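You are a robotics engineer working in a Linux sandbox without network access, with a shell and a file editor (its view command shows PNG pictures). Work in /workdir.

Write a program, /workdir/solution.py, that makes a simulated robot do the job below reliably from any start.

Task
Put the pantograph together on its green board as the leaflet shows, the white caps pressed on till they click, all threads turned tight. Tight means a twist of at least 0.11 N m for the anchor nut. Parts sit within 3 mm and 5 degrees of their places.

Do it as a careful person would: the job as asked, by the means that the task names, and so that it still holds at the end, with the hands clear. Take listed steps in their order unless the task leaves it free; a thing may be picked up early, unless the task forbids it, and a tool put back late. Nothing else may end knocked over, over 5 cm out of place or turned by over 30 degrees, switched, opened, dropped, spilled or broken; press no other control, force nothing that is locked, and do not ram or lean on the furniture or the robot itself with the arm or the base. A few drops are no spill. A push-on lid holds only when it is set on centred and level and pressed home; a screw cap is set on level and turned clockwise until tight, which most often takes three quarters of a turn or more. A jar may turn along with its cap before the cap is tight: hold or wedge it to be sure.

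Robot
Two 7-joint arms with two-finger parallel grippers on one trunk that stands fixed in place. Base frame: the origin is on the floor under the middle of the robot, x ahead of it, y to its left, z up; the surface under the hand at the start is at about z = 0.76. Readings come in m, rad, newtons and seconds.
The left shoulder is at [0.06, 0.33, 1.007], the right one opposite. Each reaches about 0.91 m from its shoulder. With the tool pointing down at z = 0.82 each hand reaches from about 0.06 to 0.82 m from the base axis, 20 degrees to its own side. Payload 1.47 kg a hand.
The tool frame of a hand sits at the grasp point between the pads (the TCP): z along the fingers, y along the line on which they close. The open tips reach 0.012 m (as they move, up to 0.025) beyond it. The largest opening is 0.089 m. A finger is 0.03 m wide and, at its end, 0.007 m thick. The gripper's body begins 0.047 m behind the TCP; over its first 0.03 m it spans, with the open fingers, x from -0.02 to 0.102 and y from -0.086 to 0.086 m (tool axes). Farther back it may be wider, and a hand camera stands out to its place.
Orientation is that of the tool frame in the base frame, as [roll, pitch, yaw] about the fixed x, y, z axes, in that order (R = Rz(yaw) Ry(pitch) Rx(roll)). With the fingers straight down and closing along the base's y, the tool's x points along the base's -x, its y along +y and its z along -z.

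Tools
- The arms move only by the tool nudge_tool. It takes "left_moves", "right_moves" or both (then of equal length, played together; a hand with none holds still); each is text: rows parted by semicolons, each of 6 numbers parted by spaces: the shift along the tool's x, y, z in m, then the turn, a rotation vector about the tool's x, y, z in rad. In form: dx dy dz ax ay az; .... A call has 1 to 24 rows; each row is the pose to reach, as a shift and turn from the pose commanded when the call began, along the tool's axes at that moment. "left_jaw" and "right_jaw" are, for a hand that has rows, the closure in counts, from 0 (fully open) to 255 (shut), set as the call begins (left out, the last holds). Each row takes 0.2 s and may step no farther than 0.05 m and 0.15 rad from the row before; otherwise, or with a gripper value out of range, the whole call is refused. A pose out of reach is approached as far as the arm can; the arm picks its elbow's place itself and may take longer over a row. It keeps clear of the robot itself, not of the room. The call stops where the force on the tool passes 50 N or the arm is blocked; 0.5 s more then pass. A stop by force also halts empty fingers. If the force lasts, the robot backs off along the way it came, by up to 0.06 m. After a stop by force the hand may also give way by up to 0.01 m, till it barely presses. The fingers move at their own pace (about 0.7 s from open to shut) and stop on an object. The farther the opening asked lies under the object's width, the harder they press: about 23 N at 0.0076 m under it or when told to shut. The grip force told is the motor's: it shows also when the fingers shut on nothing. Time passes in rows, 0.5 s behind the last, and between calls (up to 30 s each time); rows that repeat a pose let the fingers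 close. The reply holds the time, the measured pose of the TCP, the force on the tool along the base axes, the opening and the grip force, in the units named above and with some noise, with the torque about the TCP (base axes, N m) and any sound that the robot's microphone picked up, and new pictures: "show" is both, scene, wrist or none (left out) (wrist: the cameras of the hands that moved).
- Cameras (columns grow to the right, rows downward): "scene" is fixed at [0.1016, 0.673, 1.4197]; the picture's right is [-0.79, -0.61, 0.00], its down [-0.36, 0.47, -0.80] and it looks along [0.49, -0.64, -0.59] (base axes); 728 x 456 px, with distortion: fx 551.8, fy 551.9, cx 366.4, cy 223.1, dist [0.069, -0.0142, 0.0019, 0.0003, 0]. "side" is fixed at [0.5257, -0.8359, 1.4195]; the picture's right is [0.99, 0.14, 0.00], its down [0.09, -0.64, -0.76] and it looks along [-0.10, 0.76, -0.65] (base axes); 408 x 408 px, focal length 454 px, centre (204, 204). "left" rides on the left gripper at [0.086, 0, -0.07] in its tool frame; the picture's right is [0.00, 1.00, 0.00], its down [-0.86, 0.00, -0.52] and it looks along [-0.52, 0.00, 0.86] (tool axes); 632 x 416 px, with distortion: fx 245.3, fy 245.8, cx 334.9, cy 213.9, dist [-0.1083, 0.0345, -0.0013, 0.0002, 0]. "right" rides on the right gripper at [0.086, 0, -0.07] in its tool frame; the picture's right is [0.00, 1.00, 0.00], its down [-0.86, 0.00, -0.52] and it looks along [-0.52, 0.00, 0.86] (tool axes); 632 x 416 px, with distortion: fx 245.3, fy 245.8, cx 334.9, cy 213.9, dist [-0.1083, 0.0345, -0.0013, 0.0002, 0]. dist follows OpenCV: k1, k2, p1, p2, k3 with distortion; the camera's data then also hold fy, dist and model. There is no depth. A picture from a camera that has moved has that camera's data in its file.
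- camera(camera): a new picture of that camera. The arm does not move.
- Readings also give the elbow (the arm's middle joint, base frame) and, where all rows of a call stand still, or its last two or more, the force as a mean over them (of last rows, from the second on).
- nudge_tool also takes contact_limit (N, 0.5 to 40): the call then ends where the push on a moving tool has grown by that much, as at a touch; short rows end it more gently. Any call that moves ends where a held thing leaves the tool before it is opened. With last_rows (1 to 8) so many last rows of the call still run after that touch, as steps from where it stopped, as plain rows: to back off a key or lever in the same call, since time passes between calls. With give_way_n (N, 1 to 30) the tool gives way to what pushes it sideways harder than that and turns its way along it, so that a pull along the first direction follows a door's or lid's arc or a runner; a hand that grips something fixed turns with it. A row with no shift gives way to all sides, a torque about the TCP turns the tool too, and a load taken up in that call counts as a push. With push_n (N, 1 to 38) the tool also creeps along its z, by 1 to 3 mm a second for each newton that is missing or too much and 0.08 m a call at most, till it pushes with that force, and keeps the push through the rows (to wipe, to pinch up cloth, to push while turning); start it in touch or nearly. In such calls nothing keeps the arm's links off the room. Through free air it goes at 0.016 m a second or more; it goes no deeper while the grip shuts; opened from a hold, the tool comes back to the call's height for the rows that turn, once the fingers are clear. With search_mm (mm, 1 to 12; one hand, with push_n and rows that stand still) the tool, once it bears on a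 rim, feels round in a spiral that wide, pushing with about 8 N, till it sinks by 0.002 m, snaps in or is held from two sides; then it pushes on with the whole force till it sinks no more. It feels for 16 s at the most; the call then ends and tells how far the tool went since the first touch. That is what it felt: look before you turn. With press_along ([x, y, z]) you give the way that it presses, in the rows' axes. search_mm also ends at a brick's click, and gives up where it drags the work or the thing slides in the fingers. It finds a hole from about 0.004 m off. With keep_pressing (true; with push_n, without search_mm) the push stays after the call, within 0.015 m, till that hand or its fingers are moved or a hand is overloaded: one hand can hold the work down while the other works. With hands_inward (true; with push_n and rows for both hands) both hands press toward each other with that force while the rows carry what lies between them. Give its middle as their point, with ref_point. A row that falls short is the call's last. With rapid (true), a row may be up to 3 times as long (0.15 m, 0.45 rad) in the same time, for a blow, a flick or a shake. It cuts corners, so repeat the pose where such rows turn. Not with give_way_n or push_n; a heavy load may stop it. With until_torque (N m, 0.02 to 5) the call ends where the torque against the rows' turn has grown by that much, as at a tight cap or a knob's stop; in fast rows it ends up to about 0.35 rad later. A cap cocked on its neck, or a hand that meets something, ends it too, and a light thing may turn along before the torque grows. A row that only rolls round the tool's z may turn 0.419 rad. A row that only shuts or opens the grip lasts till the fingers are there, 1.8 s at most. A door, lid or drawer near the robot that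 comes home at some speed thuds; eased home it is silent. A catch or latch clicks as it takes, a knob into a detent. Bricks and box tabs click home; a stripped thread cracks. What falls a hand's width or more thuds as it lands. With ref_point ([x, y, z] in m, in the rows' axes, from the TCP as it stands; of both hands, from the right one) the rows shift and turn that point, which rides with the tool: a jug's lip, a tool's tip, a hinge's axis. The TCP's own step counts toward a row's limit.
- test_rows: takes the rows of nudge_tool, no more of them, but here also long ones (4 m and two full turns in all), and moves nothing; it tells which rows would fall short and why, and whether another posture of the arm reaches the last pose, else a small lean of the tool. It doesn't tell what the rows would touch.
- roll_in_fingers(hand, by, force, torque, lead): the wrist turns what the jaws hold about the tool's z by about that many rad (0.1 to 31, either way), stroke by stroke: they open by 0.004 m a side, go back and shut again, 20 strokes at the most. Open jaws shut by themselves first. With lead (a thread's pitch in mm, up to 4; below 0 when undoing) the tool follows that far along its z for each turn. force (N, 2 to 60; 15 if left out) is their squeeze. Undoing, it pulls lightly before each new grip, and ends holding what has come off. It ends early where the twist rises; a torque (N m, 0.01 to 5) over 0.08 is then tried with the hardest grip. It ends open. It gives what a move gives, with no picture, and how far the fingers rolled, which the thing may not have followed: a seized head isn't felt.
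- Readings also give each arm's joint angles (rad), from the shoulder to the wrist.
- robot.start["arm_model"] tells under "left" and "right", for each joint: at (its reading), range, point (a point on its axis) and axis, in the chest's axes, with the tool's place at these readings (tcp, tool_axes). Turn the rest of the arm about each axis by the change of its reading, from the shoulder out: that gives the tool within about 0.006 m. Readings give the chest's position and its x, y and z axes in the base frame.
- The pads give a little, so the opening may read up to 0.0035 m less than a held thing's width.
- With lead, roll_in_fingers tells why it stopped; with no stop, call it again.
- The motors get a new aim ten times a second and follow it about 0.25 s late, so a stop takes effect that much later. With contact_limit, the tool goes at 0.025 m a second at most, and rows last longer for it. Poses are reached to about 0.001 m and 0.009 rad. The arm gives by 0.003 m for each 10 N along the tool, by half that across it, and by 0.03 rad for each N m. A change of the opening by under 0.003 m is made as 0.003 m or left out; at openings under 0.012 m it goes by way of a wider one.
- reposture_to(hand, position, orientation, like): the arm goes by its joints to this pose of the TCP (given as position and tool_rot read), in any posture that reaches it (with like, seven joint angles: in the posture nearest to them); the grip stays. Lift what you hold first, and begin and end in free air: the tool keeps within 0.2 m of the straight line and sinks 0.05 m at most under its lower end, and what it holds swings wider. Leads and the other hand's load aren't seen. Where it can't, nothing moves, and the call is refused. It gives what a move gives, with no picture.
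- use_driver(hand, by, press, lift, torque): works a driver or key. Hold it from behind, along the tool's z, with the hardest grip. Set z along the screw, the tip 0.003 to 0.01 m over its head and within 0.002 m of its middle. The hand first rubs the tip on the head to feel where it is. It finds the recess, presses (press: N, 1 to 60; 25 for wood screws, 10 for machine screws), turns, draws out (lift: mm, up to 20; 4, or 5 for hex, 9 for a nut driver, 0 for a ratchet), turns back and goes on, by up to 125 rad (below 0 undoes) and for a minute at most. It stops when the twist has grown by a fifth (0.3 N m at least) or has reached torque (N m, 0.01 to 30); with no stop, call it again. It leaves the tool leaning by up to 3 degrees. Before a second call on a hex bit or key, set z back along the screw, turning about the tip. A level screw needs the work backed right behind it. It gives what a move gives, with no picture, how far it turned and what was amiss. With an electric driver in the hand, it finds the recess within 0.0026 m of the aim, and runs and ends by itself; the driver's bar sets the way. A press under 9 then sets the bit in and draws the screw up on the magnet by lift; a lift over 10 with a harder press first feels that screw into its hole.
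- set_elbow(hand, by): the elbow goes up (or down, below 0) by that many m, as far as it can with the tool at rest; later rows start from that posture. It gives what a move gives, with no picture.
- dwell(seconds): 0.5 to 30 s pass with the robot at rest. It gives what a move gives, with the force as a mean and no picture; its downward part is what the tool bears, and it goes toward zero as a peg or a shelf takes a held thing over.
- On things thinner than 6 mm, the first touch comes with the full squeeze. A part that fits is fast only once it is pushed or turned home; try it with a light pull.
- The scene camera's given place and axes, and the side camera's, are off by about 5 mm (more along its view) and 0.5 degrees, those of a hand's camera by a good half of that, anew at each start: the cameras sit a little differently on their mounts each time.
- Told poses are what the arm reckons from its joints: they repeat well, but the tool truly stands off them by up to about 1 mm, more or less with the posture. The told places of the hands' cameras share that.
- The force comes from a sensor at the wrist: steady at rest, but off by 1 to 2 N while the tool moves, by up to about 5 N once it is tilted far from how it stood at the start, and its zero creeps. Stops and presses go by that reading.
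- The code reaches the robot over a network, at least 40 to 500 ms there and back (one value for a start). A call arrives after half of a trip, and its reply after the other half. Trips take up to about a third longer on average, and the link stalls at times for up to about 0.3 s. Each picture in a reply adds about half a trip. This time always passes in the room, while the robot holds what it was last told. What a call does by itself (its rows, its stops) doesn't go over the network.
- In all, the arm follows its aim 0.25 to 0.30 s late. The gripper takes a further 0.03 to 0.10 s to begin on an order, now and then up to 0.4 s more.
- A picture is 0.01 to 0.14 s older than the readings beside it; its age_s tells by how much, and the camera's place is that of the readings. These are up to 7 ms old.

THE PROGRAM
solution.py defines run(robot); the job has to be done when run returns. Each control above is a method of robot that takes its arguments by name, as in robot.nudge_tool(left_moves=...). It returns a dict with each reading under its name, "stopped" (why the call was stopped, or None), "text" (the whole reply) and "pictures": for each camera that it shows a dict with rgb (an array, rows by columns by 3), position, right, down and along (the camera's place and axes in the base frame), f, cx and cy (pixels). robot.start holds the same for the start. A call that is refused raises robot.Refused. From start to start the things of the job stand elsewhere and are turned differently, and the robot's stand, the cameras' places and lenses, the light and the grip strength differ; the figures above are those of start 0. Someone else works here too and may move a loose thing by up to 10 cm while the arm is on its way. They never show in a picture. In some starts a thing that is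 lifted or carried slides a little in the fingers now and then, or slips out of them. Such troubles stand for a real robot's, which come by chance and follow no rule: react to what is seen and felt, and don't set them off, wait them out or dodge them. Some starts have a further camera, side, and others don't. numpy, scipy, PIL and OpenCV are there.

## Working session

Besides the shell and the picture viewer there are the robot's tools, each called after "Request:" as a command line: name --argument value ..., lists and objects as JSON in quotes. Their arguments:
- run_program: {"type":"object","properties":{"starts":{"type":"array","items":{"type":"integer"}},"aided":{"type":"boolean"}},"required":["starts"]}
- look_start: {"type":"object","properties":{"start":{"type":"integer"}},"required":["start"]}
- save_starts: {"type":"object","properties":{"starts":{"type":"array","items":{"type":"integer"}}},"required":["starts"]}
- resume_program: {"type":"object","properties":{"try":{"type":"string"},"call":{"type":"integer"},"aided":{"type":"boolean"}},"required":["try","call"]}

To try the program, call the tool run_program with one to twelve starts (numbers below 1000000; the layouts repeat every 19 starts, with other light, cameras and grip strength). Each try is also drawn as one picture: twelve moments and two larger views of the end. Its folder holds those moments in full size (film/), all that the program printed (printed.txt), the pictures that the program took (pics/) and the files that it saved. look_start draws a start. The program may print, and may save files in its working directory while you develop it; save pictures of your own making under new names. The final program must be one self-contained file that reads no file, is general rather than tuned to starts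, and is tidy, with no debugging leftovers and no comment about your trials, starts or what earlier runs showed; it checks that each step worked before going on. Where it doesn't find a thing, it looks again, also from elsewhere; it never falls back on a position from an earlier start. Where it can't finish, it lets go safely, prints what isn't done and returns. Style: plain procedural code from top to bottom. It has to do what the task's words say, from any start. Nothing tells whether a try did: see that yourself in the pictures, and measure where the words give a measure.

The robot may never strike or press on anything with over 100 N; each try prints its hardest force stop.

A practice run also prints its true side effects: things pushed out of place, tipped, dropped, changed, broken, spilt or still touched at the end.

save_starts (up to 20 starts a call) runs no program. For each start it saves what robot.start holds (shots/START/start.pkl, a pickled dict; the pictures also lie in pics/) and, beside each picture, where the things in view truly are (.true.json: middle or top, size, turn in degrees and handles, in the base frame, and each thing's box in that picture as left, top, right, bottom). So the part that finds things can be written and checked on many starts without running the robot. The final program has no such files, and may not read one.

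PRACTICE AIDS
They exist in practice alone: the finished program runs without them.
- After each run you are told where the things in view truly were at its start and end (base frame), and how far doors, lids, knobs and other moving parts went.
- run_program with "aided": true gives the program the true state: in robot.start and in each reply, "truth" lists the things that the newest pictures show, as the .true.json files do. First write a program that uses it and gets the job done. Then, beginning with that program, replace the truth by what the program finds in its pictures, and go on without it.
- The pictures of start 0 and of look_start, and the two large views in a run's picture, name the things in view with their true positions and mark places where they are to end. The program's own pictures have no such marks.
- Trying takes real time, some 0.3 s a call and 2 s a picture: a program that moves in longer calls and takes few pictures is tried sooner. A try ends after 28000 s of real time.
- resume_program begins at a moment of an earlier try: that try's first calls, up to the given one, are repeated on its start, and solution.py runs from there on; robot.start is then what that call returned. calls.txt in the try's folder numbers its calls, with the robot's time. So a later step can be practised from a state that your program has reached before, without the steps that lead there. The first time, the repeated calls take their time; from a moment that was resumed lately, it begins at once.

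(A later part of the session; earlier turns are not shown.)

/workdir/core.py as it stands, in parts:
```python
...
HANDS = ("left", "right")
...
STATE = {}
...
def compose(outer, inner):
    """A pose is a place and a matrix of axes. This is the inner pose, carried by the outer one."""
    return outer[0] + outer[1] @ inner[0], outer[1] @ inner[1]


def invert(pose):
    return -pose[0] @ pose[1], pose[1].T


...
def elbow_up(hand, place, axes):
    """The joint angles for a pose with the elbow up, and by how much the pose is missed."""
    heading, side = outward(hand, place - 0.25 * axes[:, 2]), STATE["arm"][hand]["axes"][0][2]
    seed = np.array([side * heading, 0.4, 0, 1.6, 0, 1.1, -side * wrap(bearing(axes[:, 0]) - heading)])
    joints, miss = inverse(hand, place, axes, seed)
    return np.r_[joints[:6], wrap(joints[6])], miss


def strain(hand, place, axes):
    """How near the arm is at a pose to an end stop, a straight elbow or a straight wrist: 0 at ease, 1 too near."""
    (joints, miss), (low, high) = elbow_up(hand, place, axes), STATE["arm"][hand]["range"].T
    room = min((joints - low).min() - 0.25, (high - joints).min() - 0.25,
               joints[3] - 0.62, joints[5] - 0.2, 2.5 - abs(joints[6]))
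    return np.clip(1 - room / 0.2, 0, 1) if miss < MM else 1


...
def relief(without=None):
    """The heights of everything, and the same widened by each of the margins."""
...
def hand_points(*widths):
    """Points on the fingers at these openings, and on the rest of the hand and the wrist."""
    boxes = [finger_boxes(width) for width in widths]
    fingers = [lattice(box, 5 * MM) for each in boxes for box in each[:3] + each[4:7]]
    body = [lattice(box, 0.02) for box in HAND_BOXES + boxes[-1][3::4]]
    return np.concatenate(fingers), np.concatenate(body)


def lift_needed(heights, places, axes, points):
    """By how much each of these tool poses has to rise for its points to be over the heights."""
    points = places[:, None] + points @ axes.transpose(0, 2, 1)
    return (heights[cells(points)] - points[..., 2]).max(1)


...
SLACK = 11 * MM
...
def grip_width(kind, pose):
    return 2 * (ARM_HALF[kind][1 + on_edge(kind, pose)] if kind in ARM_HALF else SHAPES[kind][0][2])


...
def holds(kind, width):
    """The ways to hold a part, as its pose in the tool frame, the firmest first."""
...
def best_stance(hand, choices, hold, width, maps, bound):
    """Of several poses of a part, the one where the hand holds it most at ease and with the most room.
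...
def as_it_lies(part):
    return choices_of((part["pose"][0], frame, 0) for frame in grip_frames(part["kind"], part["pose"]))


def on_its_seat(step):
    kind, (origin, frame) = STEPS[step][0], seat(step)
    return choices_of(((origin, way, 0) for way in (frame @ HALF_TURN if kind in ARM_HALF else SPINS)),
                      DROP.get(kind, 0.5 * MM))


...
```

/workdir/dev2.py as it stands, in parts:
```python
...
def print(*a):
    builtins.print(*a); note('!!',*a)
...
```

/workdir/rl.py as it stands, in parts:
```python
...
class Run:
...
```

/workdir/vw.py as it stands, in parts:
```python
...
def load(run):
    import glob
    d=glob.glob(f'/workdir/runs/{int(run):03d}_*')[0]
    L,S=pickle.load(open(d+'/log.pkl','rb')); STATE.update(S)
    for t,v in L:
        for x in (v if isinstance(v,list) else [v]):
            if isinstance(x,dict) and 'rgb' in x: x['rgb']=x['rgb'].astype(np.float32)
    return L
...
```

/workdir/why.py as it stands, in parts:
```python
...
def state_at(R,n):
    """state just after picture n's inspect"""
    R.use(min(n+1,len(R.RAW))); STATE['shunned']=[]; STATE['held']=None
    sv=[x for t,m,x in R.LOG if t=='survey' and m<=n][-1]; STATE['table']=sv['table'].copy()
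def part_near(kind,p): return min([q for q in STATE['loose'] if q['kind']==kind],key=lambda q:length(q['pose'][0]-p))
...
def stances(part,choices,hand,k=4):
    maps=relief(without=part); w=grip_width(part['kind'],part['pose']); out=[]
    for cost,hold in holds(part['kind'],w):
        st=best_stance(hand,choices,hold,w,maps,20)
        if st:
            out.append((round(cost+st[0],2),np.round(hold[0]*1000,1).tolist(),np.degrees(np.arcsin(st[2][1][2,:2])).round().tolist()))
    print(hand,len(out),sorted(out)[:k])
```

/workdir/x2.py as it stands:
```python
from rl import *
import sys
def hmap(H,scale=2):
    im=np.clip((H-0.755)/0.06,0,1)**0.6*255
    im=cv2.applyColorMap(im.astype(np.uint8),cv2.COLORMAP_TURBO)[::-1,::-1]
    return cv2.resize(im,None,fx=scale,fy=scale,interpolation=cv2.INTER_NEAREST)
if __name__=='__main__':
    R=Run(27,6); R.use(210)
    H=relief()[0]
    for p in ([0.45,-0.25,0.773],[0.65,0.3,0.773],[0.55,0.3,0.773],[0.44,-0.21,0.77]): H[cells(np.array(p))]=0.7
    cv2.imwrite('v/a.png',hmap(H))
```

View /workdir/runs/029_start5/film.png

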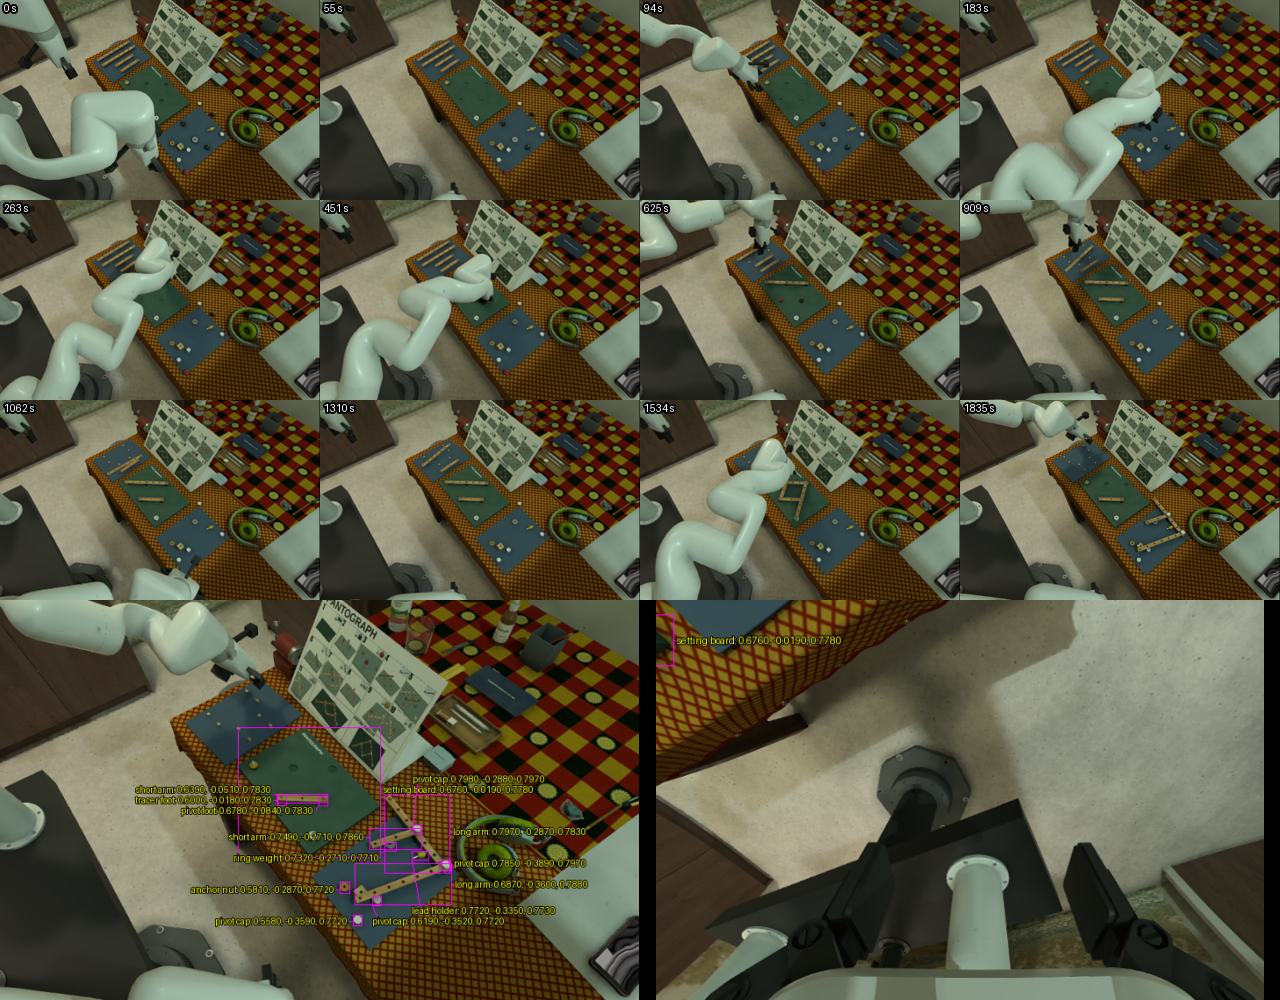

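```bash
cd /workdir && cat > t.py <<'E'
from why import *
import time
R=Run(29,5); state_at(R,111)
part=part_near('long',np.array([0.667,0.351,0.777])); print(part['pose'], STATE['done'])
for h in HANDS:
    stances(part,on_its_seat('arm 3'),h,6)
    stances(part,as_it_lies(part),h,3)
maps=relief(without=part); w=grip_width('long',part['pose'])
for cost,hold in holds('long',w):
    e=best_stance('left',on_its_seat('arm 3'),hold,w,maps,20)
    if e:
        lean=np.degrees(np.arcsin(e[2][1][2,0]))
        out=[]
        for fr in as_it_lies(part)[1]:
            pl,ax=compose((part['pose'][0],fr),invert(hold))
            j,miss=elbow_up('left',pl,ax)
            f,b=hand_points(w,w+SLACK)
            out.append((round(strain('left',pl,ax),2),j.round(2),round(miss*1000,1),[round(1000*lift_needed(maps[1],pl[None],ax[None],x)[0],1) for x in (f,b)]))
        if abs(hold[0][2]-0.03)<0.04: print(round(cost+e[0],2),(hold[0]*1000).round(1),round(lean),out[0],out[1][0])
E
python3 t.py 2>&1 | cut -c1-220 | head -50
```

```text
(array([0.67, 0.35, 0.78]), array([[ 1.  , -0.08, -0.  ],
       [ 0.08,  1.  , -0.01],
       [ 0.  ,  0.01,  1.  ]])) ['foot left', 'foot top', 'foot right', 'foot tracer', 'arm 1', 'arm 2']
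left 61 [(np.float64(0.95), [24.6, 0.0, 36.7], [35.0, 0.0]), (np.float64(0.95), [26.0, 0.0, 34.5], [30.0, 0.0]), (np.float64(0.98), [24.6, 0.0, 37.7], [35.0, 0.0]), (np.float64(0.98), [26.0, 0.0, 35.5], [30.0, 0.0]), (np
left 35 [(np.float64(0.33), [0.0, 0.0, 23.0], [0.0, 0.0]), (np.float64(0.48), [-30.0, 0.0, 23.0], [0.0, 0.0]), (np.float64(0.48), [30.0, 0.0, 23.0], [0.0, 0.0])]
right 114 [(np.float64(0.21), [29.5, 0.0, 25.7], [10.0, 0.0]), (np.float64(0.22), [29.9, 0.0, 24.6], [5.0, 0.0]), (np.float64(0.23), [29.0, 0.0, 27.2], [15.0, 0.0]), (np.float64(0.25), [29.5, 0.0, 27.2], [10.0, 0.0]), (n
right 0 []
3.47 [-23.    0.   38.7] -40 (1, array([-0.05,  1.52,  0.01,  0.1 ,  0.01,  2.17,  0.04]), np.float64(95.4), [np.float64(11.0), np.float64(-2.4)]) 1.0
1.01 [-24.6   0.   36.7] -35 (1, array([-0.05,  1.51,  0.01,  0.1 ,  0.01,  2.11,  0.04]), np.float64(74.9), [np.float64(10.2), np.float64(-13.1)]) 1.0
1.01 [-26.    0.   34.5] -30 (1, array([-0.04,  1.5 ,  0.01,  0.1 ,  0.01,  2.04,  0.04]), np.float64(54.0), [np.float64(9.4), np.float64(-23.8)]) 1.0
1.09 [-27.2   0.   32.1] -25 (1, array([-0.04,  1.49,  0.01,  0.1 ,  0.01,  1.97,  0.04]), np.float64(32.8), [np.float64(8.5), np.float64(-34.4)]) 1.0
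1.04 [27.2  0.  32.1] 25 (np.float64(1.0), array([ 0.02,  0.42, -0.05,  2.24, -0.06,  0.04,  0.11]), np.float64(0.0), [np.float64(8.5), np.float64(-36.1)]) 1
0.95 [26.   0.  34.5] 30 (np.float64(1.0), array([ 0.05,  0.43, -0.09,  2.3 , -0.08, -0.11,  0.15]), np.float64(0.1), [np.float64(9.5), np.float64(-33.0)]) 1
0.95 [24.6  0.  36.7] 35 (np.float64(1.0), array([ 0.11,  0.46, -0.15,  2.35, -0.1 , -0.27,  0.17]), np.float64(0.0), [np.float64(10.3), np.float64(-29.7)]) 1
1.41 [-24.6   0.    2.2] 35 (np.float64(1.0), array([ 0.04,  0.57, -0.09,  2.12, -0.07, -0.16,  0.13]), np.float64(0.1), [np.float64(10.3), np.float64(-29.7)]) 1
1.02 [23.   0.  38.7] 40 (np.float64(1.0), array([ 0.16,  0.49, -0.2 ,  2.39, -0.08, -0.44,  0.18]), np.float64(0.0), [np.float64(11.0), np.float64(-26.1)]) 1
1.66 [-23.    0.    0.2] 40 (np.float64(1.0), array([ 0.08,  0.6 , -0.13,  2.16, -0.07, -0.32,  0.16]), np.float64(0.0), [np.float64(11.0), np.float64(-26.2)]) 1
3.49 [-23.    0.   39.7] -40 (1, array([-0.05,  1.52,  0.01,  0.1 ,  0.01,  2.17,  0.04]), np.float64(96.0), [np.float64(10.2), np.float64(-3.2)]) 1.0
1.03 [-24.6   0.   37.7] -35 (1, array([-0.05,  1.51,  0.01,  0.1 ,  0.01,  2.11,  0.04]), np.float64(75.5), [np.float64(9.4), np.float64(-13.9)]) 1.0
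1.03 [-26.    0.   35.5] -30 (1, array([-0.04,  1.5 ,  0.01,  0.1 ,  0.01,  2.04,  0.04]), np.float64(54.5), [np.float64(8.5), np.float64(-24.6)]) 1.0
1.12 [-27.2   0.   33.1] -25 (1, array([-0.04,  1.49,  0.01,  0.1 ,  0.01,  1.97,  0.04]), np.float64(33.2), [np.float64(7.6), np.float64(-35.3)]) 1.0
1.06 [27.2  0.  33.1] 25 (np.float64(1.0), array([ 0.02,  0.42, -0.05,  2.24, -0.06,  0.05,  0.11]), np.float64(0.0), [np.float64(7.6), np.float64(-37.1)]) 1
0.98 [26.   0.  35.5] 30 (np.float64(1.0), array([ 0.05,  0.43, -0.09,  2.3 , -0.09, -0.11,  0.15]), np.float64(0.1), [np.float64(8.6), np.float64(-33.9)]) 1
0.98 [24.6  0.  37.7] 35 (np.float64(1.0), array([ 0.11,  0.45, -0.16,  2.35, -0.1 , -0.27,  0.17]), np.float64(0.0), [np.float64(9.5), np.float64(-30.5)]) 1
1.43 [-24.6   0.    3.2] 35 (np.float64(1.0), array([ 0.04,  0.57, -0.09,  2.12, -0.07, -0.16,  0.13]), np.float64(0.1), [np.float64(9.4), np.float64(-30.5)]) 1
1.04 [23.   0.  39.7] 40 (np.float64(1.0), array([ 0.16,  0.49, -0.21,  2.39, -0.08, -0.43,  0.18]), np.float64(0.0), [np.float64(10.3), np.float64(-26.9)]) 1
1.68 [-23.    0.    1.2] 40 (np.float64(1.0), array([ 0.08,  0.6 , -0.13,  2.17, -0.07, -0.32,  0.16]), np.float64(0.0), [np.float64(10.2), np.float64(-26.9)]) 1
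3.53 [-23.    0.   41.2] -40 (1, array([-0.05,  1.52,  0.01,  0.1 ,  0.01,  2.18,  0.04]), np.float64(97.0), [np.float64(9.1), np.float64(-4.3)]) 1.0
1.07 [-24.6   0.   39.2] -35 (1, array([-0.05,  1.5 ,  0.01,  0.1 ,  0.01,  2.11,  0.04]), np.float64(76.3), [np.float64(8.2), np.float64(-15.1)]) 1.0
1.07 [-26.   0.  37.] -30 (1, array([-0.04,  1.49,  0.01,  0.1 ,  0.01,  2.04,  0.04]), np.float64(55.2), [np.float64(7.2), np.float64(-25.9)]) 1.0
1.16 [-27.2   0.   34.6] -25 (1, array([-0.04,  1.49,  0.01,  0.1 ,  0.01,  1.97,  0.04]), np.float64(33.9), [np.float64(6.2), np.float64(-36.7)]) 1.0
1.11 [27.2  0.  34.6] 25 (np.float64(1.0), array([ 0.02,  0.41, -0.05,  2.24, -0.06,  0.05,  0.11]), np.float64(0.0), [np.float64(6.2), np.float64(-38.4)]) 1
1.02 [26.  0. 37.] 30 (np.float64(1.0), array([ 0.05,  0.42, -0.09,  2.3 , -0.09, -0.11,  0.15]), np.float64(0.1), [np.float64(7.3), np.float64(-35.2)]) 1
1.02 [24.6  0.  39.2] 35 (np.float64(1.0), array([ 0.11,  0.45, -0.16,  2.36, -0.1 , -0.27,  0.17]), np.float64(0.0), [np.float64(8.3), np.float64(-31.7)]) 1
1.77 [-24.6   0.    4.7] 35 (np.float64(1.0), array([ 0.04,  0.56, -0.09,  2.12, -0.07, -0.16,  0.13]), np.float64(0.1), [np.float64(8.2), np.float64(-31.8)]) 1
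1.08 [23.   0.  41.2] 40 (np.float64(1.0), array([ 0.17,  0.49, -0.21,  2.4 , -0.08, -0.43,  0.18]), np.float64(0.0), [np.float64(9.1), np.float64(-28.0)]) 1
1.42 [-23.    0.    2.7] 40 (np.float64(1.0), array([ 0.08,  0.59, -0.13,  2.17, -0.07, -0.32,  0.16]), np.float64(0.0), [np.float64(9.1), np.float64(-28.1)]) 1
3.74 [-23.    0.   42.2] -40 (1, array([-0.05,  1.51,  0.01,  0.1 ,  0.01,  2.18,  0.04]), np.float64(97.6), [np.float64(8.3), np.float64(-5.1)]) 1.0
1.28 [-24.6   0.   40.2] -35 (1, array([-0.05,  1.5 ,  0.01,  0.1 ,  0.01,  2.11,  0.04]), np.float64(76.9), [np.float64(7.4), np.float64(-16.0)]) 1.0
1.28 [-26.   0.  38.] -30 (1, array([-0.05,  1.49,  0.01,  0.1 ,  0.01,  2.04,  0.04]), np.float64(55.7), [np.float64(6.4), np.float64(-26.8)]) 1.0
1.23 [26.  0. 38.] 30 (np.float64(1.0), array([ 0.05,  0.42, -0.09,  2.31, -0.09, -0.11,  0.15]), np.float64(0.1), [np.float64(6.4), np.float64(-36.0)]) 1
1.23 [24.6  0.  40.2] 35 (np.float64(1.0), array([ 0.11,  0.44, -0.16,  2.36, -0.1 , -0.27,  0.17]), np.float64(0.0), [np.float64(7.4), np.float64(-32.5)]) 1
1.97 [-24.6   0.    5.7] 35 (np.float64(1.0), array([ 0.04,  0.56, -0.09,  2.13, -0.07, -0.16,  0.13]), np.float64(0.1), [np.float64(7.4), np.float64(-32.6)]) 1
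1.29 [23.   0.  42.2] 40 (np.float64(1.0), array([ 0.17,  0.48, -0.21,  2.4 , -0.08, -0.43,  0.18]), np.float64(0.0), [np.float64(8.4), np.float64(-28.8)]) 1
1.92 [-23.    0.    3.7] 40 (np.float64(1.0), array([ 0.08,  0.59, -0.13,  2.17, -0.07, -0.32,  0.16]), np.float64(0.0), [np.float64(8.3), np.float64(-28.8)]) 1
1.43 [-27.2   0.   35.6] -25 (1, array([-0.04,  1.49,  0.01,  0.1 ,  0.01,  1.97,  0.04]), np.float64(34.3), [np.float64(5.3), np.float64(-37.6)]) 1.0
1.38 [27.2  0.  35.6] 25 (np.float64(1.0), array([ 0.02,  0.41, -0.05,  2.24, -0.06,  0.05,  0.11]), np.float64(0.0), [np.float64(5.3), np.float64(-39.3)]) 1
2.06 [-23.    0.   43.2] -40 (1, array([-0.05,  1.51,  0.01,  0.1 ,  0.01,  2.18,  0.04]), np.float64(98.2), [np.float64(7.5), np.float64(-5.9)]) 1.0
1.6 [-24.6   0.   41.2] -35 (1, array([-0.05,  1.5 ,  0.01,  0.1 ,  0.01,  2.11,  0.04]), np.float64(77.4), [np.float64(6.6), np.float64(-16.8)]) 1.0
1.61 [-26.   0.  39.] -30 (1, array([-0.05,  1.49,  0.01,  0.1 ,  0.01,  2.04,  0.04]), np.float64(56.2), [np.float64(5.5), np.float64(-27.7)]) 1.0
```

```bash
cd /workdir && cat calls.py; for s in 0 2 5; do grep -n "pressed\|fell short" runs/029_start$s/notes.txt | head -8; done
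```

```text
import pickle,sys,glob,numpy as np
np.set_printoptions(precision=2,suppress=True,linewidth=220)
d=sorted(glob.glob('/workdir/runs/%03d_*'%int(sys.argv[1])))
d=[x for x in d if len(sys.argv)<5 or x.endswith('start'+sys.argv[4])][0]
LOG,RAW,ST,CALLS=pickle.load(open(d+'/log.pkl','rb'))
a,b=int(sys.argv[2]),int(sys.argv[3])
for i,(n,k,r,aim) in enumerate(CALLS,1):
    if a<=i<=b:
        h=k.get('hand') or ('left' if 'left_moves' in k else 'right')
        rows=len(k.get(h+'_moves','').split(';'))
        o={x:y for x,y in k.items() if 'moves' not in x and x not in('hand','like','position','orientation')}
        print(i,n[:5],h[0],rows,'t%.0f'%r['time_s'],np.round(np.array(r[h+'_position'])*1000,1),np.array(r[h+'_joint angles']),'el',np.array(r[h+'_elbow']),'F',np.round(r[h+'_wrist_force'],1),'w%.1f'%(r[h+'_grip_width']*1000),o or '',r['stopped'] or '')
155:   pressed 20 [2.3 1.2 -1.7] 0 #128 c235
158:!! cap left: the right hand fell short of a pose #131 c243
159:!! cap left: the right hand fell short of a pose #131 c244
167:   pressed 26 [0.9 0.8 0.5] 0 #147 c267
185:   pressed 20 [1.1 1.3 -0.5] 0 #158 c287
188:!! cap top: the right hand fell short of a pose #161 c295
189:!! cap top: the right hand fell short of a pose #161 c296
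197:!! cap top: the right hand fell short of a pose #177 c321
119:!! cap left: the right hand fell short of a pose #115 c186
271:   pressed 20 [2.0 1.6 -3.7] 1 #243 c479
285:!! cap top: the right hand fell short of a pose #253 c495
304:!! cap top: the right hand fell short of a pose #276 c537
```

```bash
cd /workdir && python3 calls.py 29 231 246 0 | cut -c1-60,130-260; python3 calls.py 29 183 188 2 | cut -c1-60,130-260; python3 - <<'E'
import pickle
LOG,RAW,ST,CALLS=pickle.load(open('runs/029_start0/log.pkl','rb'))
for i in (235,243):
    print(CALLS[i-1][1]); print(CALLS[i-1][2]['text'][:900])
E
```

```text
231 nudge r 10 t764 [594.5  39.3 824.9] [ 0.67  0.76 -0.09  {'push_n': 3.5, 'give_way_n': 1, 'press_along': [np.float64(-0.0029999955000020247), np.float64(0.003592629694411734), np.float64(0
232 nudge r 2 t765 [594.2  39.3 835. ] [ 0.67  0.75 -0.09  16  
233 nudge r 4 t766 [594.5  39.3 832.4] [ 0.67  0.75 -0.09  16 {'show': 'wrist'} 
234 nudge r 10 t769 [593.4  39.1 818.6] [ 0.67  0.77 -0.09  .6 {'contact_limit': 3} stopped in row 9 (right hand): the force on the tool changed by as much as was asked; the commanded pose no
235 nudge r 20 t773 [595.7  40.3 816.9] [ 0.67  0.77 -0.09  .6 {'contact_limit': 20} stopped in row 19 (right hand): the force on the tool changed by as much as was asked; the commanded pose 
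236 nudge r 4 t775 [595.9  40.6 816. ] [ 0.67  0.77 -0.09  1'right_jaw': 172} 
237 nudge r 4 t776 [596.5  41.  846.1] [ 0.67  0.74 -0.09  1
238 nudge r 16 t781 [594.5  -7.3 850.5] [ 0.62  0.79  0.01  {'show': 'wrist', 'right_jaw': 140} 
239 nudge r 15 t784 [556.   13.1 849.8] [ 0.64  0.86 -0.06  {'show': 'wrist', 'right_jaw': 140} 
240 nudge r 15 t788 [550.5  56.6 851. ] [ 0.66  0.8  -0.13  .7 {'show': 'wrist', 'right_jaw': 140} 
241 nudge r 14 t792 [593.1  38.6 855.2] [ 0.67  0.72 -0.1   'right_jaw': 255} 
242 nudge r 16 t796 [594.   39.1 829.7] [ 0.67  0.76 -0.1   'contact_limit': 3} stopped in row 16 (right hand): the force on the tool changed by as much as was asked; the commanded pose now l
243 nudge r 20 t801 [595.   40.2 828.1] [ 0.67  0.77 -0.09  0 {'contact_limit': 26} 
244 nudge r 3 t802 [593.6  39.1 833.1] [ 0.67  0.75 -0.09  1  
245 nudge r 3 t804 [593.8  38.9 850.1] [ 0.67  0.73 -0.09  1  
246 nudge r 11 t807 [510.4 -53.6 879.5] [ 0.67  0.1  -0.12  {'show': 'wrist', 'right_jaw': 0} 
183 nudge r 5 t635 [504.8  44.4 860.5] [ 0.61  0.48  0.11  17 {'show': 'wrist'} 
184 nudge r 6 t637 [504.   45.1 832. ] [ 0.61  0.52  0.11  17 {'show': 'wrist'} 
185 nudge r 10 t640 [503.5  44.6 818.3] [ 0.61  0.54  0.11  .7 {'contact_limit': 3} stopped in row 9 (right hand): the force on the tool changed by as much as was asked; the commanded pose no
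186 nudge r 20 t644 [505.6  47.  812. ] [ 0.61  0.56  0.11  .7 {'contact_limit': 20} 
187 nudge r 22 t650 [ 416.6 -443.9  835.6] [ 0.1  -0.1  -0.4w17.7  
188 nudge r 4 t651 [ 417.7 -443.8  821.8] [ 0.1  -0.06 -0.4117.7  
{'contact_limit': 20, 'right_moves': '-0.00000 0.00000 0.00100 0.00000 0.00000 0.00000; -0.00000 0.00001 0.00200 0.00000 0.00000 0.00000; -0.00001 0.00001 0.00300 0.00000 0.00000 0.00000; -0.00001 0.00001 0.00400 0.00000 0.00000 0.00000; -0.00001 0.00002 0.00500 0.00000 0.00000 0.00000; -0.00001 0.00002 0.00600 0.00000 0.00000 0.00000; -0.00001 0.00003 0.00700 0.00000 0.00000 0.00000; -0.00002 0.00003 0.00800 0.00000 0.00000 0.00000; -0.00002 0.00003 0.00900 0.00000 0.00000 0.00000; -0.00002 0.00004 0.01000 0.00000 0.00000 0.00000; -0.00002 0.00004 0.01100 0.00000 0.00000 0.00000; -0.00002 0.00004 0.01200 0.00000 0.00000 0.00000; -0.00003 0.00005 0.01300 0.00000 0.00000 0.00000; -0.00003 0.00005 0.01400 0.00000 0.00000 0.00000; -0.00003 0.00005 0.01500 0.00000 0.00000 0.00000; -0.00003 0.00006 0.01600 0.00000 0.00000 0.00000; -0.00003 0.00006 0.01700 0.00000 0.00000 0.00000; -0.00004 0.00006 0.01800 0.00000 0.00000 0.00000; -0.00004 0.00006 0.01800 0.00000 0.00000 0.00000; -0.00004 0.00006 0.01800 0.00000 0.00000 0.00000'}
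time_s: 773.2
left_position: [0.3202, 0.4506, 0.9995]
left_tool_rot: [3.142, 0.005, 0.431]
left_wrist_force: [-0.5, 0.9, 0.0]
left_ft_torque: [-0.14, -0.08, 0.01]
left_grip_width: 0.0399
left_gripper_force: 0.1
left_joint angles: [0.436, -0.867, -0.642, 2.492, -0.478, 1.429, 0.492]
left_elbow: [-0.1051, 0.4411, 1.2281]
right_position: [0.5957, 0.0403, 0.8169]
right_tool_rot: [-3.138, -0.014, 0.53]
right_wrist_force: [-0.6, 0.0, 2.4]
right_ft_torque: [-0.12, 0.0, 0.0]
right_grip_width: 0.0176
right_gripper_force: 22.7
right_joint angles: [0.665, 0.771, -0.087, 1.368, 0.075, 0.991, 0.033]
right_elbow: [0.2529, -0.184, 1.1809]
right joints allow a turn about the tool's z of: [3.316, -3.491]
chest position: [-0.0, 0.0001, 1.007]
chest axes: [[1.0, 0.0, 0.0001], [0.0, 1.0, 0.0], [-0.0001, 0.0, 1.0]]
stopped in row 19 (right hand): the force on the tool changed by as much as was asked; the com
{'contact_limit': 26, 'right_moves': '0.00000 0.00000 0.00100 0.00000 0.00000 0.00000; 0.00000 0.00000 0.00200 0.00000 0.00000 0.00000; 0.00000 0.00000 0.00300 0.00000 0.00000 0.00000; 0.00000 0.00001 0.00400 0.00000 0.00000 0.00000; 0.00000 0.00001 0.00500 0.00000 0.00000 0.00000; 0.00000 0.00001 0.00600 0.00000 0.00000 0.00000; 0.00000 0.00001 0.00700 0.00000 0.00000 0.00000; 0.00000 0.00001 0.00800 0.00000 0.00000 0.00000; 0.00000 0.00001 0.00900 0.00000 0.00000 0.00000; 0.00000 0.00002 0.01000 0.00000 0.00000 0.00000; 0.00000 0.00002 0.01100 0.00000 0.00000 0.00000; 0.00000 0.00002 0.01200 0.00000 0.00000 0.00000; 0.00000 0.00002 0.01300 0.00000 0.00000 0.00000; 0.00000 0.00002 0.01400 0.00000 0.00000 0.00000; 0.00000 0.00002 0.01500 0.00000 0.00000 0.00000; 0.00000 0.00003 0.01600 0.00000 0.00000 0.00000; 0.00000 0.00003 0.01700 0.00000 0.00000 0.00000; 0.00000 0.00003 0.01800 0.00000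 0.00000 0.00000; 0.00000 0.00003 0.01800 0.00000 0.00000 0.00000; 0.00000 0.00003 0.01800 0.00000 0.00000 0.00000'}
time_s: 801.0
left_position: [0.3197, 0.4505, 0.9997]
left_tool_rot: [3.142, 0.005, 0.431]
left_wrist_force: [-0.6, 0.8, -0.1]
left_mean force: [-0.51, 0.69, -0.1]
left_ft_torque: [-0.14, -0.1, 0.02]
left_grip_width: 0.0399
left_gripper_force: 0.1
left_joint angles: [0.435, -0.867, -0.641, 2.492, -0.478, 1.429, 0.492]
left_elbow: [-0.1052, 0.4411, 1.229]
right_position: [0.595, 0.0402, 0.8281]
right_tool_rot: [-3.14, -0.002, 0.52]
right_wrist_force: [-8.3, -5.1, 23.4]
right_mean force: [-8.41, -5.18, 23.31]
right_ft_torque: [-0.36, 0.4, 0.0]
right_grip_width: 0.0
right_gripper_force: 16.9
right_joint angles: [0.67, 0.766, -0.094, 1.342, 0.079, 1.035, 0.042]
right_elbow: [0.252, -0.1839, 1.182]
right joints allow a turn about the tool's z of: [3.316, -3.491]
chest position: [-0.0007, -0.0004, 1.007]
chest axes: [[1.0, 0.0, 0.0006], [0.0, 1.0, 0.0002], [-0.0006, -0.0002, 1.0]]
heard: snap
```

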